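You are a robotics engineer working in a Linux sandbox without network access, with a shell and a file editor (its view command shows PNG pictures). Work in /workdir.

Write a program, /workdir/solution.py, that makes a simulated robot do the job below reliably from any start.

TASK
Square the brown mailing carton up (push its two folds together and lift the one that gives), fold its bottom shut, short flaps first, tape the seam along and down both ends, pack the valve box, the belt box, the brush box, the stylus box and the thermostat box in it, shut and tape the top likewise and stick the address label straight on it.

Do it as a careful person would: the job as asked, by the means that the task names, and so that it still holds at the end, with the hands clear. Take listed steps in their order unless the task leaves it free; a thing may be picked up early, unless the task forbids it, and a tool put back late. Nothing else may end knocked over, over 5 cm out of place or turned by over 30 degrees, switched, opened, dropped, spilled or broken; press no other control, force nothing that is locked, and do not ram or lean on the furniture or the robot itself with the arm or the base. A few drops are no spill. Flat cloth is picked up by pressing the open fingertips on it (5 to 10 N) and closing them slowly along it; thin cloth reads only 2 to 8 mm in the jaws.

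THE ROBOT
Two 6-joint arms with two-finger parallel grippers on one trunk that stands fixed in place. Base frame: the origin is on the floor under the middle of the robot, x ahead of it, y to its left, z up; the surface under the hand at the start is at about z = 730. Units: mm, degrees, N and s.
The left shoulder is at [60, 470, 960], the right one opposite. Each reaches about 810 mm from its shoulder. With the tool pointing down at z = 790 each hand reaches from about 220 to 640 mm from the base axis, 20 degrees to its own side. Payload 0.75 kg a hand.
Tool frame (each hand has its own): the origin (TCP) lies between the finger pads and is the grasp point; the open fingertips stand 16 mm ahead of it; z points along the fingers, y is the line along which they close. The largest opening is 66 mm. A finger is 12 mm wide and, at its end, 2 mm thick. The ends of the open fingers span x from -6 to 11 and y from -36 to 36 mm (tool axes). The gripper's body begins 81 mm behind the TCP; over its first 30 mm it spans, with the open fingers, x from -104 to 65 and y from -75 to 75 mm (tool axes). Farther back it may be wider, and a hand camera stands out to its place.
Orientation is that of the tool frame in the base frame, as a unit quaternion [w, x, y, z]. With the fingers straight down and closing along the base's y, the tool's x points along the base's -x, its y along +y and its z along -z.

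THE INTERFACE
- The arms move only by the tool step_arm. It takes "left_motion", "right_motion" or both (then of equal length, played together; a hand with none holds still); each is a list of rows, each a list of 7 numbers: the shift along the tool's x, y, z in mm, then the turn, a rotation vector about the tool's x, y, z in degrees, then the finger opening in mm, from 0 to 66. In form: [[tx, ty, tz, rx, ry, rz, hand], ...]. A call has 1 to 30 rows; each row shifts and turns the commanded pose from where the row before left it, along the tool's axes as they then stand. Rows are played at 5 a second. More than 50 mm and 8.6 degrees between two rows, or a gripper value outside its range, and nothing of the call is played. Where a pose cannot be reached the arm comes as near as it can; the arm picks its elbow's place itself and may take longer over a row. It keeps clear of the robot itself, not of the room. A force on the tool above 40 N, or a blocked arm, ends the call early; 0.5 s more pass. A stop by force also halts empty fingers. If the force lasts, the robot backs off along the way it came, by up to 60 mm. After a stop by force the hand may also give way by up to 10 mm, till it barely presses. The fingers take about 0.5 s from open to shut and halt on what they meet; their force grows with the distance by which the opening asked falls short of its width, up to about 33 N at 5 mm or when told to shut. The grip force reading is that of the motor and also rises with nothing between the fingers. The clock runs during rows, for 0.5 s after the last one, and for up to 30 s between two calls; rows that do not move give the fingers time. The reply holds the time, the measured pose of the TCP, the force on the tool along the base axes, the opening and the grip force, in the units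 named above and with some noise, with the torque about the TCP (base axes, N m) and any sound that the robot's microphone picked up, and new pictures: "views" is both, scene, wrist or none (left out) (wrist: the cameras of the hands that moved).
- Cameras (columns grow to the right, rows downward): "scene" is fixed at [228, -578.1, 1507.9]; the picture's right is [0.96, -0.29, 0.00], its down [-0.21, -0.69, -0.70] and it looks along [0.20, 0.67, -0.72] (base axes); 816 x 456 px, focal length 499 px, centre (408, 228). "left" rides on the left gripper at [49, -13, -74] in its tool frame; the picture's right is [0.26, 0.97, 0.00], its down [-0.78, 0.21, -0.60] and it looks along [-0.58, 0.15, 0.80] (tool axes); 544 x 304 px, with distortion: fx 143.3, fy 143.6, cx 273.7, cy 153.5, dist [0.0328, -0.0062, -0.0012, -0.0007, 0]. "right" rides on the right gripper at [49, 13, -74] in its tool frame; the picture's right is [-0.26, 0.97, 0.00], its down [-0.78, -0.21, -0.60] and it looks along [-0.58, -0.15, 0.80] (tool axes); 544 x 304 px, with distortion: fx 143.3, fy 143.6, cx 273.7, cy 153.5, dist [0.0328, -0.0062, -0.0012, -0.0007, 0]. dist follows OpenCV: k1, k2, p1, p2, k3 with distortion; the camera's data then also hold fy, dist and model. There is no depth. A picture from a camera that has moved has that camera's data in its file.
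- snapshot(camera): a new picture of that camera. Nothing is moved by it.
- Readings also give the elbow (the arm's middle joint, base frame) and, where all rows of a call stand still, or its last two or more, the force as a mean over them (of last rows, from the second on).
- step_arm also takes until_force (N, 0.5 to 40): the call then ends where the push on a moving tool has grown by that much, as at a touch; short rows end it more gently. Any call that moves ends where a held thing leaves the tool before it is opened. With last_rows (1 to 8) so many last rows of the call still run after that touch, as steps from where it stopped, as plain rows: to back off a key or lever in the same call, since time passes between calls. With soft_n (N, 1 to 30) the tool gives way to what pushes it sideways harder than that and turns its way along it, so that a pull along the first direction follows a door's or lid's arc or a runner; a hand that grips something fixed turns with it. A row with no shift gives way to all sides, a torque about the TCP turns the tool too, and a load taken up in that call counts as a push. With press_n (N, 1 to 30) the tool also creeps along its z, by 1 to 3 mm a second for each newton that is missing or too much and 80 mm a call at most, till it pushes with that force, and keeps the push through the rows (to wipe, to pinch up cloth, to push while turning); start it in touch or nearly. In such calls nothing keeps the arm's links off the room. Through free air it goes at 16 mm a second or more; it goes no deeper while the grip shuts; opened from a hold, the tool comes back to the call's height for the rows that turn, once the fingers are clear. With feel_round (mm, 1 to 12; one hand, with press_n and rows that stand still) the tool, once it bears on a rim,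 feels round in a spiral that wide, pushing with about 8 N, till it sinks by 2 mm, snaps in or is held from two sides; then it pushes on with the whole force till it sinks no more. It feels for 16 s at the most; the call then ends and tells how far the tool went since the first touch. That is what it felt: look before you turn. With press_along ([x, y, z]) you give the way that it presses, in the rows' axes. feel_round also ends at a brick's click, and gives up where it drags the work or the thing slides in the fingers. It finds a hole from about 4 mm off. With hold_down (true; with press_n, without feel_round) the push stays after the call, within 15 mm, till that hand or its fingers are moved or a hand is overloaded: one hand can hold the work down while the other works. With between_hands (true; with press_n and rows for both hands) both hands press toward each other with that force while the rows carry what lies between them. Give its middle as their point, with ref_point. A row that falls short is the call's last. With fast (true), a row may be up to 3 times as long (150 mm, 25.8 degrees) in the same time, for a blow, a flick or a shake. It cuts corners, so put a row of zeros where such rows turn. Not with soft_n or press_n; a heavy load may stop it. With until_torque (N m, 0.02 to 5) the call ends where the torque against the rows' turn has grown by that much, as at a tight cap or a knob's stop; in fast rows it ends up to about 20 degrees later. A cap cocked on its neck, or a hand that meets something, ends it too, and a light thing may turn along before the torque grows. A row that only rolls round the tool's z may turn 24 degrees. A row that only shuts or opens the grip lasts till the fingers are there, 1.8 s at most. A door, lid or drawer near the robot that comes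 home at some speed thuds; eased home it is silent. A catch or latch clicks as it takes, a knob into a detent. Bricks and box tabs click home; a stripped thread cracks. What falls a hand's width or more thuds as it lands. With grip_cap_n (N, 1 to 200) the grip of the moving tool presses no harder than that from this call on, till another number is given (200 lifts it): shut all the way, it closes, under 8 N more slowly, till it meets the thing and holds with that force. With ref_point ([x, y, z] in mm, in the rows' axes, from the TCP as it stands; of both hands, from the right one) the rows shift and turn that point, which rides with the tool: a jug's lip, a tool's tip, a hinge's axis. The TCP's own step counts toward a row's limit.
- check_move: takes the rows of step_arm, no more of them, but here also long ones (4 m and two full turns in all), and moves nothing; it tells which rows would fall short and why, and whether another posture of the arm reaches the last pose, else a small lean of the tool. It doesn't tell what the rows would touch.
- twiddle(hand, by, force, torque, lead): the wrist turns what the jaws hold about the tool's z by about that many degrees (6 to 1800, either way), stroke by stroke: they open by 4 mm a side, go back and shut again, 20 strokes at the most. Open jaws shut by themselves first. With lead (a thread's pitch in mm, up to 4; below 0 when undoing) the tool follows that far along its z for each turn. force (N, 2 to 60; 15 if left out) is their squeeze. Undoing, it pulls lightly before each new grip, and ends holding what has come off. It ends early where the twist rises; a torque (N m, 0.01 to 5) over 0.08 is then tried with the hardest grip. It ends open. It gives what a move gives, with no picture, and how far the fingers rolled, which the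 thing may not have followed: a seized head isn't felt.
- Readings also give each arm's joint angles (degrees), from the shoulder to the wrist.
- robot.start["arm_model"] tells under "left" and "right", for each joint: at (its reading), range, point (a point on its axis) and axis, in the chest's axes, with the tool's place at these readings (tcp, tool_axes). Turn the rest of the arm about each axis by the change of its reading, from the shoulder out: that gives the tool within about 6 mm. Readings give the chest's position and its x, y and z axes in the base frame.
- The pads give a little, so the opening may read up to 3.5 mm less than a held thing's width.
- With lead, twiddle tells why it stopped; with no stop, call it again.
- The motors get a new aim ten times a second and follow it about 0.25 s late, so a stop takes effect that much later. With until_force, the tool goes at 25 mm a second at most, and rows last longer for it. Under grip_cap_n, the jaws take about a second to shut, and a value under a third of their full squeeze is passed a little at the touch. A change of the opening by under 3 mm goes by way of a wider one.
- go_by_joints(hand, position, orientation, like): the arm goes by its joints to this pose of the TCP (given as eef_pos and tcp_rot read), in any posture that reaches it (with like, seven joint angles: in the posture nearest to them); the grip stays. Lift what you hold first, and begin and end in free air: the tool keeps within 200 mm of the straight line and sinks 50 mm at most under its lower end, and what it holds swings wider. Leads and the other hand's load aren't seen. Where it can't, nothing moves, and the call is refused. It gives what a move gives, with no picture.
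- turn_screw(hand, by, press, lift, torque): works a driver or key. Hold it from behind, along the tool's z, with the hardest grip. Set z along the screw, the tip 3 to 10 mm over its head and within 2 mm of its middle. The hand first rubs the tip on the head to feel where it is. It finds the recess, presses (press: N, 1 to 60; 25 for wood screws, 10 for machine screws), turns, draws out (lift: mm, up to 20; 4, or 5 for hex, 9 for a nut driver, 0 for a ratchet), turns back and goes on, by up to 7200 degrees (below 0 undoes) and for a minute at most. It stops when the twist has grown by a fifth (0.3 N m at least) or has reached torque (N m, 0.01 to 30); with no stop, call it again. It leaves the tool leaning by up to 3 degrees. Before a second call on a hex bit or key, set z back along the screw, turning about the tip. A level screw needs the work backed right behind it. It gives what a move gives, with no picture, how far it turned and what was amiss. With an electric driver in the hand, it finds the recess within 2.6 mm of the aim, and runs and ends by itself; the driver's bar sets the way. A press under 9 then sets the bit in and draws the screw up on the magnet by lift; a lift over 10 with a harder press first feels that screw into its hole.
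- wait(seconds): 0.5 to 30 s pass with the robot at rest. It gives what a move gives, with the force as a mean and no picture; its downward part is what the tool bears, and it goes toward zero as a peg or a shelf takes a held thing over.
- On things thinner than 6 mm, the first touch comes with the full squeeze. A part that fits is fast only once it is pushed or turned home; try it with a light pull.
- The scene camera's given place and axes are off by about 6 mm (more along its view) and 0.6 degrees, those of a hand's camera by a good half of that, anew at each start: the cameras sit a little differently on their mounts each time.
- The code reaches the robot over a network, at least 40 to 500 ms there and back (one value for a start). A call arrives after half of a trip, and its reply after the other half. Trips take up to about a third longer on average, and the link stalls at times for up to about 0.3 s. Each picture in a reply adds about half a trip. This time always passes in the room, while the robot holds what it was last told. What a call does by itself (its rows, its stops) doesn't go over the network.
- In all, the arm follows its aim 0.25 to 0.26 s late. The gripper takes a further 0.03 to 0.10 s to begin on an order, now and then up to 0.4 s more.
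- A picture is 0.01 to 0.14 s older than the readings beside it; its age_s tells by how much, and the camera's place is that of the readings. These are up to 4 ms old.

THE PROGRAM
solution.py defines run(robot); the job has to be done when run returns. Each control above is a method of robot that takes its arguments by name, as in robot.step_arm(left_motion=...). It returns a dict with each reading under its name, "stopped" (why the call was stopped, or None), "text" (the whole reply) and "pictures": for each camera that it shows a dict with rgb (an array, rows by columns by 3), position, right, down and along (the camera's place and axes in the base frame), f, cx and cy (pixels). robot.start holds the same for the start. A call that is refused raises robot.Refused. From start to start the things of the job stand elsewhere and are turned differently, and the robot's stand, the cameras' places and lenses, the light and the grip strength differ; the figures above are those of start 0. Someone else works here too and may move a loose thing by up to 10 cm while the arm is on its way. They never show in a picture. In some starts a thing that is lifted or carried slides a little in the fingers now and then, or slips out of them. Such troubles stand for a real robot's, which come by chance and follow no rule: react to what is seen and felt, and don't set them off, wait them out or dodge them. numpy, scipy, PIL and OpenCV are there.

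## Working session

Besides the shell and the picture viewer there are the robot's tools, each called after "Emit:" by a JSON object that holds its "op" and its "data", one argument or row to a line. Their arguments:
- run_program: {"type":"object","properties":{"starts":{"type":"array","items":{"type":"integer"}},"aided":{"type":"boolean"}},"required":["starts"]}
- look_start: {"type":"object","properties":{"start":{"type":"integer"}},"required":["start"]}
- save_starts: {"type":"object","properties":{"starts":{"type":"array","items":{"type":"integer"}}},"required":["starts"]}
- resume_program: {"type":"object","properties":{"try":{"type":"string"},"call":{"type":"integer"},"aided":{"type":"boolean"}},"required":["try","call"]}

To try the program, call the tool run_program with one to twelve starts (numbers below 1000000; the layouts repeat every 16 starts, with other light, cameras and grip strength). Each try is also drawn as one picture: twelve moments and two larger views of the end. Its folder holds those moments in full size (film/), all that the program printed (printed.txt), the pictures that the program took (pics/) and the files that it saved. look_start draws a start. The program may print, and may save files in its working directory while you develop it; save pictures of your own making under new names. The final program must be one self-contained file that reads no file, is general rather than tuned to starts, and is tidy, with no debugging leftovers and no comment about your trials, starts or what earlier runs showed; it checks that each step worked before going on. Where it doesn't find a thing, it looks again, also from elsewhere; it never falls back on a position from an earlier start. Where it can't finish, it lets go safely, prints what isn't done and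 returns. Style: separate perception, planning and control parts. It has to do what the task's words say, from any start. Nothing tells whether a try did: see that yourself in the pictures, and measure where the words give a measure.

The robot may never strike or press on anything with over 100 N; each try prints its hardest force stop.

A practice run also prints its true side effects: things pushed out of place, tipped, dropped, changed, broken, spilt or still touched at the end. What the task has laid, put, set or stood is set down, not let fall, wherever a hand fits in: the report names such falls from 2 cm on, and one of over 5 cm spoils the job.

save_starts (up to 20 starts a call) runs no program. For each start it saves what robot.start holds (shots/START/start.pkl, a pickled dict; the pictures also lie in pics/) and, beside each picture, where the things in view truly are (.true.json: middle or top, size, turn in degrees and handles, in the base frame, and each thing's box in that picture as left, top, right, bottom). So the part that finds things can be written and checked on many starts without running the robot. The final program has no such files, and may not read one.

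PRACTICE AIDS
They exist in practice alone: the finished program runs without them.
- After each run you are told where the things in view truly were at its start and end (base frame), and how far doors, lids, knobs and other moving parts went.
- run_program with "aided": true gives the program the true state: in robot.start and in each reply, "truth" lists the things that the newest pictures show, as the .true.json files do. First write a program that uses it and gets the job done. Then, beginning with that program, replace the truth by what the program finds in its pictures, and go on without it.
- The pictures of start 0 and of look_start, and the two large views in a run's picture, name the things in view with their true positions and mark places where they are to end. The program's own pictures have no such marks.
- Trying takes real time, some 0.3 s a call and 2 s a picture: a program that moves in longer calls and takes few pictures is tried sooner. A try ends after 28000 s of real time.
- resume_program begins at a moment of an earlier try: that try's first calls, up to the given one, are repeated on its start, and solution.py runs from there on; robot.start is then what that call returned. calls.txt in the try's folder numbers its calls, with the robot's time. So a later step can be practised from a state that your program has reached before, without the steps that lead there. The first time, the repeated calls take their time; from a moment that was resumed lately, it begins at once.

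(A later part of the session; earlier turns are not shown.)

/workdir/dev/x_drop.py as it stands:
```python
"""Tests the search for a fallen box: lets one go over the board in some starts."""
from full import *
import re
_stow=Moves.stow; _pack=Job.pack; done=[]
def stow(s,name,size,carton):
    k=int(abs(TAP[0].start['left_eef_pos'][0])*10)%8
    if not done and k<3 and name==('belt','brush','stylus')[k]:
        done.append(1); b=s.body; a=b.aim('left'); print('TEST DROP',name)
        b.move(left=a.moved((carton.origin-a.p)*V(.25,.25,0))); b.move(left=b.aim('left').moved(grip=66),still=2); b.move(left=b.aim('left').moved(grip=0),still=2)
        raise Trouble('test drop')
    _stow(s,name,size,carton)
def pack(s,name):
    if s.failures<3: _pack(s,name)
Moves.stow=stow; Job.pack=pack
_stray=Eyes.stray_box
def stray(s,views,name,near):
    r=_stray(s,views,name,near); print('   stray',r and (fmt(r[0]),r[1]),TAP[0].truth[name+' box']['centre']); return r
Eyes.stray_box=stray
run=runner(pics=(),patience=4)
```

```bash
cd /workdir/dev; python3 gv.py 075_start36 075_start39 | grep -A1 -E " (184|196|276) " | cut -c1-400; grep -E "^ +(16[5-9]|17[0-9]) -- " ../runs/075_start36/dev.txt | cut -c1-150; grep -E "^ +(42[2-9]|43[0-2]) -- " ../runs/075_start48/dev.txt | cut -c1-150; python3 gd.py 075_start36 | head -2
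```

```text
075 36 184 taped 0.00 
   130,-12,-55/0 129,-12,-56/0 127,-10,-56/-0 130,-11,-35/0R 128,-10,-15/-1R 134,-0,12/-2 112,-1,14/3 109,3,15/14R 94,3,14/19 35,2,14/23RR 1,6,15/25R -34,11,15/26R -127,15,-21/51R -125,8,-41/45SR -124,9,-43/45 -123,10,-48/45 -124,9,-62/47
--
075 39 196 taped 0.57 
   128,-3,-51/-1R 128,-3,-51/-1 127,-4,-50/-1 126,-4,-32/-1R 130,-5,-10/-1R 134,2,15/-2 109,0,16/2 108,2,14/12R 45,-7,14/4R -14,-1,14/7RR -51,2,14/9R -87,2,14/10R -130,14,-7/50 -125,0,-27/45SR -124,1,-34/45 -124,0,-53/46R
075 39 276 taped 0.57 
   127,7,-53/-0 129,7,-32/1R 129,8,-12/1R 130,13,16/-3 105,10,18/2 109,11,15/14R 79,5,14/15R 20,4,14/18R -18,5,14/20R -50,10,14/21R -132,11,-18/50R -125,0,-33/47 -125,-0,-40/47SR -125,2,-58/47
  166 -- (126.0, -44.0, 0.0, 0.0, 6.0) 116 -5 -47 [0. 0. 0. 0.] 23.7 None [-0.8 -5.9 -4.7] 0.79 25.0
  167 -- (126.0, -44.0, 0.0, 0.0, 6.0) 112 -6 -47 [0.  0.1 0.  3. ] 24.9 None [-2.1 -6.6 -4.5] 0.78 25.2
  168 -- (126.0, -44.0, 0.0, 0.0, 6.0) 113 -5 -46 [0.  0.6 0.  6. ] 26.0 None [-2.  -7.6 -4.7] 0.96 25.0
  169 -- (126.0, -20.0, 0.0, 0.0, 10.0) 113 -5 -24 [0.  0.5 0.  6. ] 27.1 rip [  2.9  -4.  -10.9] 0.96 24.5
  170 -- (126.0, 2.0, 0.0, 0.0, 14.0) 117 -4 -4 [0.  0.6 0.  6. ] 28.7 rip [  2.9  -4.2 -10.5] 1.49 25.1
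  171 -- (129.0, 32.0, -3.0) 127 -3 27 [ 0.  -0.1  0.   0. ] 21.7 None [-0.7  0.9 -9.8] 0.01 25.6
  172 -- (101.0, 31.0, 2.0) 105 -5 29 [ 0.  -1.3  0.   0. ] 21.7 None [-1.3 -3.4 -4.9] 0.02 25.0
  173 -- (60.0, 18.0, 4.0, 9.0) 79 6 26 [ 0. -2.  0.  0.] 23.3 rip [ 1.2 -6.5  9.6] 0.71 24.2
  174 -- (26.0, 18.0, 2.0, 9.0) 43 2 23 [ 0.  -5.4  0.   0. ] 25.1 None [-0.9 -6.1  7.9] 0.82 25.1
  177 -- (-30.0, 18.0, 6.0, 9.0) -17 1 20 [ 0.  -5.7  0.   0. ] 25.1 rip, rip [ 0.  -6.1  7.4] 0.78 25.2
  178 -- (-64.0, 18.0, 9.0, 9.0) -52 2 18 [ 0.  -4.4  0.   0. ] 25.1 rip [-1.  -6.9  6.3] 0.78 24.8
  179 -- (-101.0, 12.0, 9.0, 9.0) -87 6 15 [ 0.  -3.8  0.   0. ] 25.1 rip [-0.4 -7.3  7.4] 0.90 25.4
  427 -- (126.0, -44.0, 0.0, 0.0, 6.0) 118 -4 -41 [0. 0. 0. 0.] 22.7 rip [ 1.4 -6.  -5.9] 1.10 31.1
  428 -- (126.0, -20.0, 0.0, 0.0, 10.0) 117 -6 -21 [ 0.  -0.5  0.   0. ] 23.9 rip [ 2.1 -4.8 -9.2] 1.17 30.4
  429 -- (126.0, 2.0, 0.0, 0.0, 14.0) 117 -6 1 [0.  0.4 0.  0. ] 25.9 rip [  2.8  -3.6 -11.1] 1.32 30.7
  430 -- (129.0, 32.0, -3.0) 131 -4 30 [0.  1.2 0.  0. ] 20.5 None [  0.5   1.2 -10.1] 0.03 31.2
  431 -- (101.0, 31.0, 2.0) 103 -8 31 [0.  0.4 0.  0. ] 20.5 None [-5.2 -5.4 -3.2] 0.07 31.4
  432 -- (60.0, 18.0, 4.0, 9.0) 92 -7 -2 [0.  1.5 0.  0. ] 22.7 None [ -1.9 -11.4  -2.8] 0.95 30.9
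start36 198 (392,-33,-54.0) (392,-33,-54.0) 
   *7,-2,-1/-0 4,1,0/9 3,0,1/13 1,1,1/15 -1,0,1/20 -2,1,0/22 17,-1,3/1 18,-2,3/0 13,-1,2/7 9,-2,2/13 9,-2,2/14 9,-2,2/14 9,-2,2/14 20,-2,1/-1 25,3,-2/-15 27,2,-1/-17 27,2,-2/-21 27,2,-1/-22 *25,-10,7/-1
```

```bash
cd /workdir; ls; ls src dev; wc -l src/*; cat solution.py
```

```text
crop.py
dev
last.sh
mont.py
ov.py
pics
rep.sh
runs
shots
solution.py
solution_dev.py
src
src_v1
src_v2
src_v3
src_v4
src_v5
src_v6
src_v7
start0
viz
dev:
__pycache__
bs.py
build.py
built.py
bx.py
cal_005_start0.pkl
cal_005_start3.pkl
calls.py
cchk.py
ce.py
data.py
dry.py
dry2.py
dry3.py
dur.py
e1.py
e2.py
e3.py
e4.py
e5.py
e6.py
edgefit.py
exp.py
full.py
gchk.py
gchk2.py
gd.py
gh.py
gp.py
gunhand.py
gunlog.py
gv.py
hchk.py
held.pkl
hh.py
hv.py
hv2.py
hv3.py
jl.py
lab.py
lg.py
lib.py
ob.py
off.py
pics.py
rel.py
rig0.pkl
rig1.pkl
rig10.pkl
rig11.pkl
rig12.pkl
rig13.pkl
rig14.pkl
rig15.pkl
rig2.pkl
rig3.pkl
rig4.pkl
rig5.pkl
rig6.pkl
rig7.pkl
rig8.pkl
rig9.pkl
s_gun.py
s_tape.py
selfc.py
sq.py
st.pkl
st4.pkl
sub.py
t_base.py
t_box.py
t_buckle.py
t_cal.py
t_cal2.py
t_design.py
t_det.py
t_free.py
t_geo.py
t_gunik.py
t_gunmass.py
t_id.py
t_kdiff.py
t_leaf.py
t_mould.py
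t_press.py
t_r.py
t_room.py
t_seg.py
t_stiff.py
t_stiff2.py
t_stiff3.py
t_stiff4.py
t_stiff5.py
t_survey.py
t_table.py
t_things.py
t_worlds.py
t_wr.py
tails.py
tchk.py
tp.py
tq.py
unfold.py
x_drop.py
x_pry.py
x_tape1.py

src:
a_geometry.py
b_control.py
c1_vision.py
c2_eyes.py
d1_layout.py
d2_moves.py
e_job.py
  148 src/a_geometry.py
  239 src/b_control.py
  275 src/c1_vision.py
  181 src/c2_eyes.py
  139 src/d1_layout.py
  635 src/d2_moves.py
  312 src/e_job.py
 1929 total
import sys; sys.path.insert(0,'/workdir/dev')
from x_drop import run
```

```bash
cd /workdir; cat src/d2_moves.py
```

```text
# ======================================================================================
# Planning, part 2: the steps of the job, as way points in the frames of the things
# ======================================================================================

HANDS = {'left': -1, 'right': 1}        # the end of the carton at which each hand works
PARK = {'left': vec(-20, -25, 95, 0, 80, 0), 'right': vec(-15, -25, 95, 0, 80, 0)}

# Where each box goes in the carton (u, v), how far along it the fingers hold it, and the pitch that fits the hand in.
SLOTS = {'valve': (-50, 36, 20, 96), 'belt': (54, 32, 18, 98), 'brush': (-60, -36, 16, 101),
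         'stylus': (64, -36, 12, 105), 'thermostat': (5, -36, 0, 79)}

TIP_EDGE = vec(-6, 0, 16)
GUN_TO_TOOL = pointing(0, 90, 180)
GUN_GRIP, GUN_ROLLER, GUN_RIM, GUN_MASS = vec(-42, -17.5, 20), vec(141, -48, 29), vec(141, -48, 0), vec(25, 0, 29)
GUN_READY = vec(0, -15, 113, 0, -18, 0)
GUN_BULK = np.vstack([drum(38, 11, 52, (4, 54))[::3], block((-157, 153), (-60, -6), (4, 54))])
LABEL_SPOT = (4, -41, 1.5)                              # on the near top flap, beside the seam
HANGING_LABEL = block((-20, 0, 20), [-20], (70, 85))    # points of the pinched label's lower half, in the tool's frame


def pinch_height(size):
    return size[2] - min(size[2] - 9, 18)


def ease(hand, way):
    """How far, in degrees, the arm stays from its stops and from being straight at this way point."""
    return max((min(q[4], q[2] - 35, (JOINT_HIGH - q).min(), (q - JOINT_LOW).min()) for q in postures(hand, way.tcp, way.R)), default=-99)


class Moves:
    """The hands' motions for each step, given where the things are."""

    def __init__(self, body, room, see_held_gun):
        self.body, self.room, self.see_held_gun = body, room, see_held_gun
        self.gun_from = None        # while the gun is held: the place from which it was lifted
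        self.gun_grip = GUN_GRIP    # the point of its handle that lies between the fingers
        self.box_from = None        # while a box is held: the grasp in which it was found
        self.box_lost = self.label_held = False

    def travel(self, grip=None, **goals):
        for leg in self.room.route({hand: arm.q for hand, arm in self.body.arms.items()}, goals):
            self.body.swing(grip, **leg)

    def carrying(self, hand, mass=0.0, centre=np.zeros(3), points=np.zeros((0, 3))):
        self.body.arms[hand].load, self.room.carried[hand] = (mass, centre), points

    def approach(self, grip=None, wrist_up=(), **ways):
        """Swings to way points in free air; the hands named in `wrist_up` bend their wrists the other way."""
        goals = {}
        for hand, way in ways.items():
            found = [q for q in postures(hand, way.tcp, way.R) if (q[4] < 0) == (hand in wrist_up)]
            if not found:
                raise Trouble(f'the {hand} hand cannot reach {way.p.round()}')
            goals[hand] = self.body.arms[hand].within_stops(found[0])
        self.travel(grip, **goals)

    def park(self, *hands):
        self.travel(**{hand: PARK[hand] for hand in hands or HANDS})

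    def withdraw(self):
        """After a mishap: both hands go back along their fingers and up, and start afresh from there."""
        for hand in HANDS:
            for back, up in (12, 8), (0, 50), (0, 50), (0, 50), (0, 50), (0, 50):
                now = self.body.aim(hand)
                if (now.tcp + np.vstack([FINGERTIP, self.room.carried[hand]]) @ now.R.T)[:, 2].min() < TABLE_Z + 290:
                    try:
                        self.body.move(**{hand: now.moved(up * Z - back * now.R[:, 2])}, speed=20)
                    except Trouble:
                        continue
            self.body.anchor(hand)

    def let_go(self):
        """After a mishap: frees the hands, and puts back what they still hold."""
        body = self.body
        self.withdraw()
        self.box_lost |= self.box_from is not None and body.width('left') <= 15
        try:
            if self.gun_from and body.width('right') > 15:
                self.park('left')
                self.put_gun_back()
            if self.box_from and body.width('left') > 15:
                self.approach(left=self.box_from.moved(160 * Z))
                body.move(left=[self.box_from.moved(30 * Z), self.box_from, self.box_from.moved(grip=66)], speed=12, still=2)
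                body.move(left=self.box_from.moved(160 * Z))
        except Trouble:
            self.withdraw()
        self.gun_from = self.box_from = None
        self.carrying('left')
        self.carrying('right')

    def give_up(self):
        """Leaves a label that is still in the fingers on its feeder, and clears the hands."""
        try:
            if self.label_held:
                feeder = self.room.things[LABEL].way((-43, 0, 8), pointing(0, 20, 90))
                self.approach(right=feeder.moved(120 * Z))
                self.body.move(right=[feeder, feeder.moved(grip=20)], speed=10, still=2)
                self.body.move(right=[feeder.moved(-40 * feeder.R[:, 2]), feeder.moved(120 * Z - 40 * feeder.R[:, 2])], speed=10)
            self.park()
        except Trouble:
            self.withdraw()

    def both(self, make, *specs, hands=HANDS, **options):
        self.body.move(**{hand: [make(HANDS[hand], *spec) for spec in specs] for hand in hands}, **options)

    def enter(self, make, *spec, hands=HANDS, wrist_up=()):
        self.approach(make(1, *spec).grip, wrist_up, **{hand: make(HANDS[hand], *spec) for hand in hands})

    def gaze(self, aside=0, distance=260, pitch=58, **targets):
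        """Points the hand cameras, fingers shut, at these points: from the shoulders' side, or from `aside` of it."""
        ways = {}
        for hand, target in targets.items():
            yaw = bearing(target - shoulder(hand)) - SIDE[hand] * aside
            options = (Way(target - distance * R[:, 2], R) for R in (pointing(yaw, pitch + more) for more in (0, -10, 10, -20, 20, 30)))
            ways[hand] = max(options, key=lambda way: min(ease(hand, way), 12))
        self.approach(0, **ways)
        self.body.wait(0.5)

    # ---- the flat carton; its frame is in its middle and its folds lie 190 mm to either side ----

    def slide_flat(self, flat, goal, last_look):
        """Presses on the flat carton with both hands and draws it over the table."""
        def finger(end, place, z, push=0.0, drag=NO_FORCE):
            way = place.way((100 * end - 30, 0, z + rise[end]), pointing(90 + 90 * end, 66), 0)
            return way.moved(push=drag - push * Z)

        via, rise = self.room.detour(flat, goal), {-1: 0.0, 1: 0.0}
        self.enter(finger, flat, 150)
        self.both(finger, (flat, 35))
        self.body.settle('left', 'right', within=3)
        last_look()
        self.both(finger, (flat, 14), (flat, 11, 4.5), speed=8)
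        self.mark('press')
        rise = {end: np.clip(self.body.lag(hand)[2], -4, 8) - 2 for hand, end in HANDS.items()}
        for start, end in (flat, via), (via, goal):
            drag = 3.5 * (end.origin - start.origin) / max(start.gap(end), 15)
            self.both(finger, (start, 11, 4.5, drag), (end, 11, 4.5, drag), (end, 11, 4.5, drag), speed=10, turn=3)
        self.mark('slid')
        self.both(finger, (goal, 11, 4.5), (goal, 16), speed=10)
        self.both(finger, (goal, 150))

    def square_up(self, flat, opened, last_look):
        """The left hand backs the left fold, the right one pushes and lifts the right fold, from the angle to which it has `opened`.
        It takes it well past upright, since the creases spring back."""
        def backstop(u, z, pitch, push=NO_FORCE):
            return flat.way((u, 0, z), pointing(0, pitch), 60, push, TIP_EDGE)

        def pusher(u, z, pitch, push=NO_FORCE):
            return flat.way((u, 0, z + rise), pointing(180, pitch), 60, push, TIP_EDGE)

        def backing(angle, force):
            pitch = np.interp(angle, (25, 90), (75, 45))
            return backstop(-194, 12 * cos_sin(pitch)[0], pitch, vec(0.36 * force, 0, -5))

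        def raising(angle, push=NO_FORCE):
            c, s = cos_sin(angle)
            return pusher(18 + 162 * c, 4 + 160 * s, np.interp(angle, (20, 70), (65, 55)), push)

        def bending(angle, pitch, down=0.0):
            """The flat ends of the fingers bear on the upper fold, and hold it by friction."""
            c, s = cos_sin(angle)
            return pusher(18 + 162 * c, 4 + 163.5 * s, pitch, -down * Z)

        body, rise = self.body, 0.0
        if opened:
            self.approach(60, left=backing(opened, 0).moved(190 * Z), right=raising(opened - 15).moved(110 * Z))
            body.move(left=backing(opened, 0), right=raising(opened - 15), speed=12)
        else:
            self.approach(60, left=backstop(-200, 170, 75), right=pusher(210, 170, 65))
            body.move(left=backstop(-200, 22, 75), right=pusher(210, 22, 65))
            body.settle('left', 'right')
            last_look()
            body.move(left=backstop(-193, 3, 75, -5 * Z), right=pusher(210, 7, 65, -4 * Z), speed=5)
            rise = np.clip(flat.local(body.where('right', TIP_EDGE).p)[2] - 6, -4, 7)      # the table's height, as felt
            self.mark(f'felt {rise:.1f}')
            body.move(right=[pusher(210, 8.5, 65), pusher(198, 8, 65)], speed=5)
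            rise -= body.lag('right')[2]
            body.move(right=pusher(181, 8, 65), speed=5)
            fold = np.clip(flat.local(body.where('right', TIP_EDGE).p)[0], 178, 194) - 2
            self.mark('touch')
            body.move(left=[backing(0, f) for f in (10, 16, 16, 20)], speed=4,
                      right=[pusher(fold, z, 65, vec(-f, 0, -down)) for z, f, down in ((8, 10, 1), (8, 16, 0.5), (16, 16, 0), (22, 20, 0))])
            self.mark('lift')
            if body.lag('right') @ flat.R[:, 0] < -22:
                raise Trouble('the fingers have slipped off the fold')
        arc = [(angle, f) for angle, f in ((12, 20), (25, 14), (40, 8), (60, 4), (80, 2), (92, 2)) if angle > opened]
        body.move(left=[backing(*step) for step in arc], right=[raising(angle, -f * X) for angle, f in arc], speed=8, turn=4)
        body.move(right=[bending(95, 55), bending(96, 58, 3.5), bending(97, 75, 6)], turn=4)
        self.mark('up')
        body.move(left=[backstop(-225, 40, 50), backstop(-290, 230, 50)])
        body.move(right=[bending(101, 75, 7), bending(113, 75, 7)], speed=8)
        self.mark('over')
        if body.lag('right')[2] < -7:
            raise Trouble('the fingers have slipped off the upper fold')
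        body.move(right=[bending(126, 72, 5.5), bending(140, 68, 4)], speed=8)
        body.wait(6)
        self.mark('bent')
        body.move(right=[bending(125, 64), raising(105), raising(85), raising(65)], speed=10)
        body.move(right=pusher(160, 260, 58), speed=20)

    # ---- carrying the carton between both hands ----

    @staticmethod
    def clasp(spot, spins):
        """Way points of both hands' open fingertips on a spot of the end walls."""
        def make(end, centre, yaw, roll, tilts, gap, squeeze):
            G, R = rz(yaw) @ rx(roll), pointing(90 + 90 * end, 0, spins[end > 0]) @ ry(tilts[end > 0])
            return Way(centre + G @ (spot + end * (113.5 + gap) * X), G @ R, 60, squeeze * (0.06 * Z - end * G[:, 0]), FINGERTIP)
        return make

    def stand_on_head(self, tube, goal):
        """Lifts the lying tube by its end walls and stands it on its top flaps."""
        hands = self.clasp(vec(0, -12, 10), (45, -45))
        start, end = tube.origin + 83.5 * Z, goal.origin + 131.5 * Z
        middle = vec(*(start + end)[:2] / 2, 905)
        tilts, squeeze = (25, 25), 8
        self.enter(hands, start + 130 * Z, tube.yaw, 0, tilts, 45, 0, wrist_up=HANDS)
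        self.both(hands, (start, tube.yaw, 0, tilts, 25, 0))
        self.body.settle('left', 'right', within=3)
        self.both(hands, (start, tube.yaw, 0, tilts, 0, 0), (start, tube.yaw, 0, tilts, 0, squeeze), speed=6)
        self.mark('clasp')
        self.both(hands, (start + 50 * Z, tube.yaw, 0, tilts, 0, squeeze), (middle, (tube.yaw + goal.yaw) / 2, -45, tilts, 0, squeeze),
                  (end + 30 * Z, goal.yaw, -90, tilts, 0, squeeze), speed=15, turn=5)
        self.mark('rolled')
        self.both(hands, (end - 2 * Z, goal.yaw, -90, tilts, 0, squeeze), speed=5)
        self.both(hands, (end - 2 * Z, goal.yaw, -90, tilts, 0, 0), (end, goal.yaw, -90, tilts, 25, 0), speed=8)
        self.both(hands, (end + 130 * Z, goal.yaw, -90, tilts, 35, 0))

    def turn_over(self, carton, goal):
        """Lifts the carton off its top flaps and sets it down on its taped bottom."""
        hands = self.clasp(vec(0, 0, -10), (0, 180))
        start, end = carton.origin + 131.5 * Z, goal.origin + 52.5 * Z
        middle = vec(*(start + end)[:2] / 2, 950)
        low, level, steep, squeeze = (15, -35), (0, 0), (-48, 42), 12
        self.enter(hands, start + 80 * Z, carton.yaw, 0, (5, -30), 30, 0, wrist_up=['left'])
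        self.both(hands, (start, carton.yaw, 0, low, 22, 0))
        self.body.settle('left', 'right', within=3)
        self.both(hands, (start, carton.yaw, 0, low, 0, 0), (start, carton.yaw, 0, low, 0, squeeze), speed=6)
        self.both(hands, (start + 30 * Z, carton.yaw, 0, (10, -30), 0, squeeze),
                  *((middle, goal.yaw, roll, level, 0, squeeze) for roll in (0, 90, 180)),
                  (end + 25 * Z, goal.yaw, 180, steep, 0, squeeze), speed=15, turn=5)
        self.both(hands, (end - 2 * Z, goal.yaw, 180, steep, 0, squeeze), speed=5)
        self.both(hands, (end - 2 * Z, goal.yaw, 180, steep, 0, 0), (end, goal.yaw, 180, steep, 30, 0), speed=8)
        self.both(hands, (end + 150 * Z, goal.yaw, 180, steep, 45, 0))

    def carry(self, carton, goal, loaded):
        """Moves the standing carton by its end walls: the empty one just clear of the table, the loaded one sliding."""
        hands = self.clasp(vec(0, 20 * loaded, 0), (0, 0))
        height, lift, pitches, squeeze = (70, 0, (39, 54), 10) if loaded else (140, 12, (22, 48), 11)
        start, end = carton.origin + height * Z, goal.origin + height * Z
        self.enter(hands, start + 110 * Z, carton.yaw, 0, (10, 45), 35, 0, wrist_up=['left'])
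        self.both(hands, (start, carton.yaw, 0, pitches, 22, 0))
        self.body.settle('left', 'right', within=3)
        self.both(hands, (start, carton.yaw, 0, pitches, 0, 0), (start, carton.yaw, 0, pitches, 0, squeeze), speed=6)
        self.both(hands, (start + lift * Z, carton.yaw, 0, pitches, 0, squeeze), (end + lift * Z, goal.yaw, 0, pitches, 0, squeeze),
                  speed=10, turn=3)
        self.both(hands, (end - 2 * Z, goal.yaw, 0, pitches, 0, squeeze), (end - 2 * Z, goal.yaw, 0, pitches, 0, 0), speed=5)
        self.both(hands, (end, goal.yaw, 0, pitches, 15, 0), speed=8)
        self.both(hands, (end + 90 * Z, goal.yaw, 0, (10, 45), 25, 0))

    # ---- flaps; `rim` has its origin in the middle of the opening, level with the long flaps' hinges ----
< truncated lines 262-332 >
....approach(0, left=across(115))
        self.body.move(left=[across(35), across(-6, 4), across(-8, 15)], speed=10)
        self.mark('across')
        fold('right', left=[across(-8, 15, push * cos_sin(angle)[0]) for angle, push in arc])
        self.body.move(left=[across(30), across(115)])
        fold('left')
        self.body.wait(8)
        self.both(on_flap, (70, 0), (30, 0), speed=15)
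        self.both(finger, (90, 100))

    def hold_shut(self, rim):
        """The left hand presses both long flaps down, a finger on either side of the seam."""
        def astride(z, push=0.0):
            return rim.way((-50, 0, z), pointing(-15, 60), 66, -push * Z)

        self.approach(66, left=astride(100))
        self.body.settle('left')
        self.body.move(left=[astride(60), astride(8, 5), astride(6, 12)], speed=10)

    # ---- the boxes ----

    def check_grip(self, hand, width):
        if not -4.5 < self.body.width(hand) - width < 2.5:
            raise Trouble('it does not lie right in the fingers')

    def pick(self, name, box, size, last_look):
        """Takes a box across its width. `size` is the box's as it lies."""
        body, (along, pitch) = self.body, SLOTS[name][2:]

        def grasp(place, height=None):
            return place.way((along, 0, height or pinch_height(size)), pointing(0, pitch))

        def merit(place):
            above = grasp(place, 180)
            return min(ease('left', grasp(place)), ease('left', above), self.room.gap(above.tcp + GRIPPER @ above.R.T))

        box = max((box.shifted(0, 0, 0, turn=turn) for turn in range(0, 360, 90 if size[0] == size[1] else 180)), key=merit)
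        self.approach(min(size[1] + 24, 66), left=grasp(box, 180))
        body.move(left=grasp(box, 62))
        body.settle('left')
        box = last_look(box)
        body.move(left=[grasp(box, size[2] + 8), grasp(box)], speed=12)
        body.move(left=grasp(box).moved(grip=0), still=2)
        self.box_from = grasp(box)
        self.carrying('left', 0.1, points=block((-75, 75), (-30, 30), [45]))
        self.check_grip('left', size[1])
        body.move(left=grasp(box, 180))

    def stow(self, name, size, carton):
        """Sets the held box down in its slot."""
        body, (u, v, along, pitch) = self.body, SLOTS[name]
        slot, turn = carton.shifted(u, v, 11), rx(8 * np.sign(v)) @ rz(180 * (u > 20))

        def over(height):
            return slot.way(turn @ vec(along, 0, pinch_height(size)) + height * Z, turn @ pointing(0, pitch))

        self.approach(left=over(195))
        body.move(left=over(150))
        body.settle('left')
        body.move(left=over(30), speed=20)
        self.mark(name)
        self.check_grip('left', size[1])
        body.move(left=over(0), speed=8)
        self.box_from = None
        self.carrying('left')
        body.move(left=over(0).moved(grip=min(size[1] + 10, 66)), still=2)
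        body.move(left=over(190), speed=25)

    # ---- the tape gun ----

    def on_gun(self, point, pry=0.0):
        """A point of the held gun in the tool's frame, with the hand turned by `pry` beyond the gun."""
        return (point - self.gun_grip) @ rz(pry) @ GUN_TO_TOOL

    def gun_grasp(self, gun):
        """The grasp on the handle, and the gun's place once held: turned a little where the wrist's roll would run out."""
        for twist in sorted(range(-18, 19), key=abs):
            held = gun.shifted(*self.gun_grip, turn=twist).shifted(*-self.gun_grip)
            grasp = held.way(self.gun_grip, GUN_TO_TOOL, at=np.zeros(3))
            q = inverse('right', grasp.tcp, grasp.R)
            if q is not None and q[4] > 0 and abs(q[5] - self.body.arms['right'].offset[5]) < 172:
                return grasp, held
        raise Trouble('the tape gun is out of reach')

    def tipping(self, grasp, gun):
        """Steps that raise the gun's handle while its roller rests on the table, which spares the grip its weight,
        and steps that then lift the gun."""
        start = q = inverse('right', grasp.tcp, grasp.R)
        steps = [(q, grasp)]
        for share, lift in [(k / 18, 0) for k in range(1, 19)] + [(1, z) for z in (4, 9, 16, 25, 45, 70, 100, 135)]:
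            q = vec(*q[:3], start[3] + (86 - start[3]) * share, start[4] + (88 - start[4]) * share, start[5])
            for _ in range(8):
                points, axes, tcp, R = chain('right', q)
                rim = tcp + R @ self.on_gun(GUN_RIM)
                miss = gun.point(*GUN_RIM) - 25 * share * X + (lift + 12 * np.hypot(*R[2, :2])) * Z - rim
                q[:3] += np.degrees(np.linalg.solve(np.cross(axes[:3], rim - points[:3]).T, miss))
            steps.append((q, Way(*forward('right', q))))
        return steps[:19], steps[18:]

    @staticmethod
    def gun_swing(aloft):
        """The postures by way of which the lifted gun goes to work. They keep it on edge, so that it does not pivot in the jaws."""
        rolling = [between(vec(0, -15, 108, 90, -18, aloft[5]), GUN_READY, share) for share in (0, 0.3, 0.55, 1)]
        for q in rolling:
            q[2] -= np.degrees(np.arcsin(forward('right', q)[1][2] @ GUN_TO_TOOL[2]))
        return [aloft, vec(aloft[0], -15, 108, 90, 70, aloft[5]), *rolling]

    def note_slide(self, length):
        """Allows for the gun's having slid out of the hand by so much more."""
        self.gun_grip = self.gun_grip - length * X
        self.carrying('right', 0.45, self.on_gun(GUN_MASS), self.on_gun(GUN_BULK))

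    def check_gun(self):
        """Looks how the gun lies in the fingers. Gives how far it has sunk toward their tips, or None if that is not to be seen."""
        self.body.wait(0.5)
        tool = self.body.where('right')
        shift = self.see_held_gun(tool.p, tool.R @ GUN_TO_TOOL.T, GUN_GRIP)
        self.mark(f'gun in hand {shift} {self.gun_grip}')
        if shift is not None:
            self.gun_grip = GUN_GRIP
            self.note_slide(shift[0])
            return -shift[2]

    def take_gun(self, gun, last_look):
        body, self.gun_grip = self.body, GUN_GRIP
        grasp, _ = self.gun_grasp(gun)
        self.approach(45, right=grasp.moved(130 * Z))
        body.move(right=grasp.moved(60 * Z))
        body.settle('right')
        grasp, held = self.gun_grasp(last_look())
        body.move(right=[grasp.moved(38 * Z), grasp], speed=12)
        body.move(right=grasp.moved(grip=0), still=2)
        if not 19 < body.width('right') < 27:
            body.move(right=grasp.moved(grip=45), still=2)
            raise Trouble('the handle does not lie right in the fingers')
        tip, lift = self.tipping(grasp, held)
        self.gun_from = held
        self.carrying('right', 0.3)
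        body.play({'right': tip[1:]})
        self.note_slide(0)
        body.play({'right': lift})
        for q in self.gun_swing(lift[-1][0])[1:]:
            body.swing(right=q)

    def put_gun_back(self):
        body = self.body
        body.swing(right=GUN_READY)
        self.check_gun()
        tip, lift = self.tipping(*self.gun_grasp(self.gun_from))
        for q in self.gun_swing(lift[-1][0])[-2::-1]:
            body.swing(right=q)
        body.play({'right': lift[::-1]})
        self.carrying('right', 0.3)
        body.play({'right': tip[::-1]})
        self.gun_from = None
        self.carrying('right')
        body.move(right=body.aim('right').moved(grip=45), still=2)
        body.move(right=body.aim('right').moved(110 * Z), speed=20)

    def tape(self, rim):
        """One strip up the right wall, along the seam and down the left wall, while the left hand holds the carton.
        On the walls the roller's load pries the jaws open. They hold more the wider they are pried, so the hand turns ever further."""
        body, sunk, sounds = self.body, self.check_gun(), []
        if sunk is None or sunk > 17:
            raise Trouble('the tape gun has slipped in the fingers')
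        trim = np.zeros(4)      # corrections to the roller's u, v and z, and to the pry
        right_end, left_end = vec(0, 0, 0.5, 1, 1), vec(1, 0, 0, 0, 0)
        course = vec(13, 4, 2, -4, -3) - 2 * np.clip(sunk - 4, -5, 6) * right_end

        def offside(u):
            """Makes up for the gun's giving sideways in the fingers."""
            return np.interp(u, (-126, -94, 56, 94, 126), course)

        def roller(u, z, lean, down=0.0, pry=0.0):
            wall = -np.sign(u) * (pry > 0)
            pry = wall * (pry + trim[3])
            c, s = cos_sin(lean + pry)
            return rim.way(trim[:3] + (u, offside(u), z + 1.5), np.array([[s, c, 0], [0, 0, -1], [-c, s, 0]]) @ GUN_TO_TOOL,
                           push=vec(5 * wall, 0, -down), at=self.on_gun(GUN_ROLLER, pry))

        def roll(*specs, speed=5, until=lambda u, z: True, nudge=(0, 0, 0, 0)):
            """Takes the roller through these poses, and nudges it on till it is felt to be there. Gives its height."""
            for _ in range(5):
                body.move(right=[roller(*spec) for spec in specs], speed=speed, turn=4 - 2 * (len(specs[-1]) > 4))
                sounds.append(body.reply.get('heard') or '')
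                u, v, z = rim.local(body.where('right', body.aim('right').at).p) - 1.5 * Z
                self.mark(f'{tuple(map(float, specs[-1]))} {u:.0f} {v:.0f} {z:.0f} {trim} {body.width("right")} {body.reply.get("heard")} {body.force("right")} {body.twist("right"):.2f} {body.reply["right_gripper_force"]}')
                trim[1] = np.clip(trim[1] + 0.6 * (offside(specs[-1][0]) - v), -25, 25)
                if until(u, z):
                    return z
                trim[:] += nudge
                specs = specs[-1:]
            raise Trouble('the tape gun does not bear on the carton as it should')

        def stroke(twist, u, lean, heights, pries, sidestep):
            """Rolls along a wall, pressing with this torque. If no tape is heard to come off, it tries again to either side."""
            for again in range(3):
                if again:
                    held = pries[-1] * (lean > 0)       # a leaning gun stays pried by its own weight
                    pries = np.maximum(pries, held)
                    body.move(right=roller(1.2 * u, heights[-1], lean, 0, held), speed=8)
                    course[:] += sidestep * (1, -2)[again - 1]
                    self.note_slide(6)
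                    roll((1.17 * u, heights[0], lean, 0, held), speed=8)
                sounds.clear()
                for z, pry in zip(heights, pries):
                    roll((u, z, lean, 0, pry), until=lambda u, z: body.twist('right') > twist, nudge=(0, 0, 0, 3))
                trim[3] = 0
                if 'rip' in ' '.join(sounds):
                    return
            raise Trouble('no tape comes off the gun')

        def aside(z, push=0.0):
            return rim.way((-35, 58, z), pointing(-56, 42), 0, -push * Z)

        ready = roller(180, 50, -6)
        body.swing(right=inverse('right', ready.tcp, ready.R, body.arms['right'].q))
        body.move(right=roller(152, -20, -6))
        body.move(right=roller(142, -44, -3), speed=10)
        body.settle('right', within=3)
        stroke(0.88, 126, 0, (-44, -20, 2), (6, 10, 14), -20 * right_end)
        roll((128, 2, -2), (129, 32, -3), until=lambda u, z: z > 25, nudge=(0, 0, 6, 0), speed=7)
        roll((101, 31, 2), until=lambda u, z: u < 106 and body.twist('right') < 0.25, nudge=(-5, 0, 3, 0))
        trim[[0, 2]] = 0
        if roll((99, 18, 4, 9), (60, 18, 4, 9), speed=7) < 0:
            raise Trouble('the tape gun has missed the carton')
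        roll((26, 18, 2, 9), speed=8)
        body.move(left=[body.aim('left').moved(25 * Z), aside(30)], speed=15)
        body.move(left=aside(2, 14), speed=8)
        roll((-30, 18, 6, 9), speed=8)
        self.note_slide(np.clip(roll((-64, 18, 9, 9), speed=6) - 15, -12, 25))
        roll((-101, 12, 9, 9))
        roll((-102, 16, 12), (-113, 20, 30), (-131, 15, 45), (-141, -2, 50), (-139, -17, 50), speed=6,
             until=lambda u, z: u < -130 and z < -6 and body.twist('right') < 0.3, nudge=(-3, 0, -3, 0))
        trim[[0, 2]] = 0
        stroke(0.62, -126, 50, (-16, -33, -50), (5, 9, 13), 20 * left_end)
        course[0] = course[1]
        body.move(right=[roller(-152, -42, 42, 0, 13), roller(-165, 35, 35), roller(-100, 75, 0)], speed=12)
        body.move(left=[aside(30), aside(110)])

    # ---- the label ----

    def take_label(self, label, last_look):
        """Pinches the end that overhangs the feeder and peels the label off. Its first axis points away from that end."""
        def tab(x, z, grip=None):
            return label.way((x - 57, 0, z), pointing(0, 20, 90), grip)

        self.approach(30, right=tab(-30, 90))
        self.body.move(right=tab(-15, 2), speed=20)
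        self.body.settle('right')
        last_look()
        self.body.move(right=[tab(14, 2), tab(14, 2, 0)], speed=8, still=2)
        self.body.move(right=[tab(19, 25), tab(29, 55)], speed=4)
        self.body.move(right=tab(20, 130), speed=12)
        self.mark('peeled')
        self.label_held = True

    def lay_label(self, spot, last_look):
        """Lands the label's free end and rolls it down, so that its middle comes to `spot`."""
        body = self.body

        def pinch(u, z, grip=None):
            return spot.way((u, 0, z), pointing(180, 28, 90), grip)

        def finger(z, push=0.0):
            return spot.way((-20, 0, z), pointing(0, 50), 0, -push * Z)

        self.carrying('right', points=block((-40, 40), (-100, 100), (20, 110)))
        self.approach(right=pinch(19, 130))
        spot = last_look(body.where('right').tcp + HANGING_LABEL @ body.where('right').R.T)
        body.move(right=pinch(19, 78), speed=12)
        body.settle('right')
        self.mark('a')
        body.move(right=pinch(19, 60), speed=3)
        self.label_held = False
        self.mark('b')
        body.move(right=[pinch(-57 + np.sqrt(98 ** 2 - z ** 2), z) for z in (50, 40, 30, 20, 10, 6)], speed=4)
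        self.mark('c')
        self.approach(0, left=finger(60))
        body.move(left=[finger(15), finger(4, 8)], speed=8)
        self.mark('d')
        body.move(right=[pinch(41, 7, 6), pinch(41, 7, 6)], still=2)
        body.move(right=[pinch(72, 10), pinch(95, 40)], speed=4)
        self.carrying('right')
        self.mark('e')
        body.move(left=finger(50), right=pinch(110, 80))

    def rub_label(self, label):
        """Both hands stroke the label from its middle outward, lane by lane; their pulls on the carton cancel."""
        def finger(end, u, v, z, push=0.0):
            return label.way((end * u, v, z), pointing(90 + 90 * end, 47), 0, -push * Z)

        self.enter(finger, 60, 0, 70)
        self.both(finger, (26, 0, 20))
        self.body.settle('left', 'right')
        for v in 0, -26, 26:
            self.both(finger, (26, v, 12), (26, v, 2, 5.5), (50, v, 2, 5.5), (50, v, 12), speed=8)
        self.both(finger, (70, 0, 80))

    def mark(self, name):
        pass

    def begin(self, at, name):
        pass
```

```bash
cd /workdir; sed -n 255,335p src/d2_moves.py
```

```text
        self.both(hands, (start + lift * Z, carton.yaw, 0, pitches, 0, squeeze), (end + lift * Z, goal.yaw, 0, pitches, 0, squeeze),
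                  speed=10, turn=3)
        self.both(hands, (end - 2 * Z, goal.yaw, 0, pitches, 0, squeeze), (end - 2 * Z, goal.yaw, 0, pitches, 0, 0), speed=5)
        self.both(hands, (end, goal.yaw, 0, pitches, 15, 0), speed=8)
        self.both(hands, (end + 90 * Z, goal.yaw, 0, (10, 45), 25, 0))

    # ---- flaps; `rim` has its origin in the middle of the opening, level with the long flaps' hinges ----

    def flare_long_flaps(self, rim, angle, folded):
        """Bends both long flaps outward, which makes room for the hands between them."""
        def finger(end, v, z, push=NO_FORCE):
            u = np.interp(v, (20, 55), (22 * end, -12 - 20 * end))
            return rim.way((u, -end * v, z), pointing(90 + 90 * end, 56, 90 + 90 * end), 0, push)

        def on_flap(end, angle, push):
            c, s = cos_sin(angle)
            return finger(end, 81.5 + 60 * s - 4 * c, 60 * c + 4 * s, push * vec(0, -end * c, -s))

        if folded:
            self.enter(finger, 0, 110)
            self.body.settle('left', 'right')
            self.both(finger, (0, 25), (25, 28), (55, 48), speed=8)
        else:
            self.enter(finger, 60, 105)
            self.both(finger, (60, 60), speed=20)
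        self.both(on_flap, (0, 0), (25, 2), (50, 2.5), ((50 + angle) / 2, 2.7), (angle, 2.7), speed=10)
        self.body.wait(3)
        self.mark('flared')
        self.both(on_flap, (0.7 * angle, 0), (0.4 * angle, 0), speed=15)
        self.both(finger, (100, 110))

    def fold_short_flaps(self, rim, loaded):
        """Folds both short flaps far beyond level and holds them there, so that they spring back to about level.
        In the loaded carton the tall boxes stop the left one early."""
        def finger(end, u, z, pitch, push=NO_FORCE):
            return rim.way((end * u, 0, z), rx(12 * (end > 0)) @ pointing(90 + 90 * end, pitch, 90 + 90 * end), 8, push)

        def on_flap(end, angle, push):
            angle = min(angle, {-1: 130 if loaded else 145, 1: 154 if loaded else 158}[end])
            c, s = cos_sin(angle)
            return finger(end, 111.5 - 50 * s + 5 * c, -3.5 + 50 * c + 5 * s, np.interp(angle, (0, 90, 150), (60, 68, 86 if end > 0 else 78)),
                          -push * vec(end * c, 0, s))

        self.enter(finger, 145, 110, 60)
        self.both(finger, (135, 50, 60), speed=20)
        self.body.settle('left', 'right', within=3)
        self.both(on_flap, (0, 0), (30, 2.5), (60, 4), (90, 4.5), (115, 5), (140, 6), (160, 6.5), speed=9)
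        self.body.wait(9)
        self.mark('short')
        self.both(on_flap, (90, 0), (55, 0), speed=15)
        self.both(finger, (110, 115, 60))

    def fold_long_flaps(self, rim, loaded):
        """Lifts the flared long flaps and creases them shut; they spring about half way back.
        The hands take turns, and the one that waits holds the carton and the short flaps down."""
        def finger(end, v, z, push=NO_FORCE, lean=0.0):
            R = rx(lean) @ pointing(max(170, 95 - rim.yaw), 50, 180) if end > 0 else pointing(0, 55)
            return rim.way((-10 + 20 * loaded if end > 0 else -28, -end * v, z), R, 0, push)

        def on_flap(end, angle, push):
            c, s = cos_sin(angle)
            radius = np.interp(angle, (-45, 0, 45, 90), (54, 60, 64, 56))
            v, z = (87 - 81 * s, 81 * c - 81 + radius) if angle < 0 else (81.5 - radius * s + 5 * c, radius * c + 5 * s)
            return finger(end, v, z, push * vec(0, end * c, -s), np.interp(angle, (0, 60), (0, 15)))

        def across(z, down=0.0, back=0.0):
            return rim.way((-72, 26, z), pointing(0, 25), 0, vec(0, -back, -down))

        def fold(hand, **holding):
            self.enter(finger, 175, 90, hands=[hand])
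            self.both(finger, (175, 13), hands=[hand], speed=20)
            self.body.move(**{hand: [on_flap(HANDS[hand], *step) for step in arc]}, **holding, speed=11)
            self.mark('long')
            if np.linalg.norm(self.body.lag(hand)) > 30 or self.body.lag(hand)[2] < -9:
                raise Trouble('a long flap does not go down')

        arc = (-65, 0), (-45, 0), (-20, 1.5), (0, 2.5), (30, 3), (60, 3.5), (90, 4), (97, 10)
        self.approach(0, left=across(115))
        self.body.move(left=[across(35), across(-6, 4), across(-8, 15)], speed=10)
        self.mark('across')
        fold('right', left=[across(-8, 15, push * cos_sin(angle)[0]) for angle, push in arc])
```

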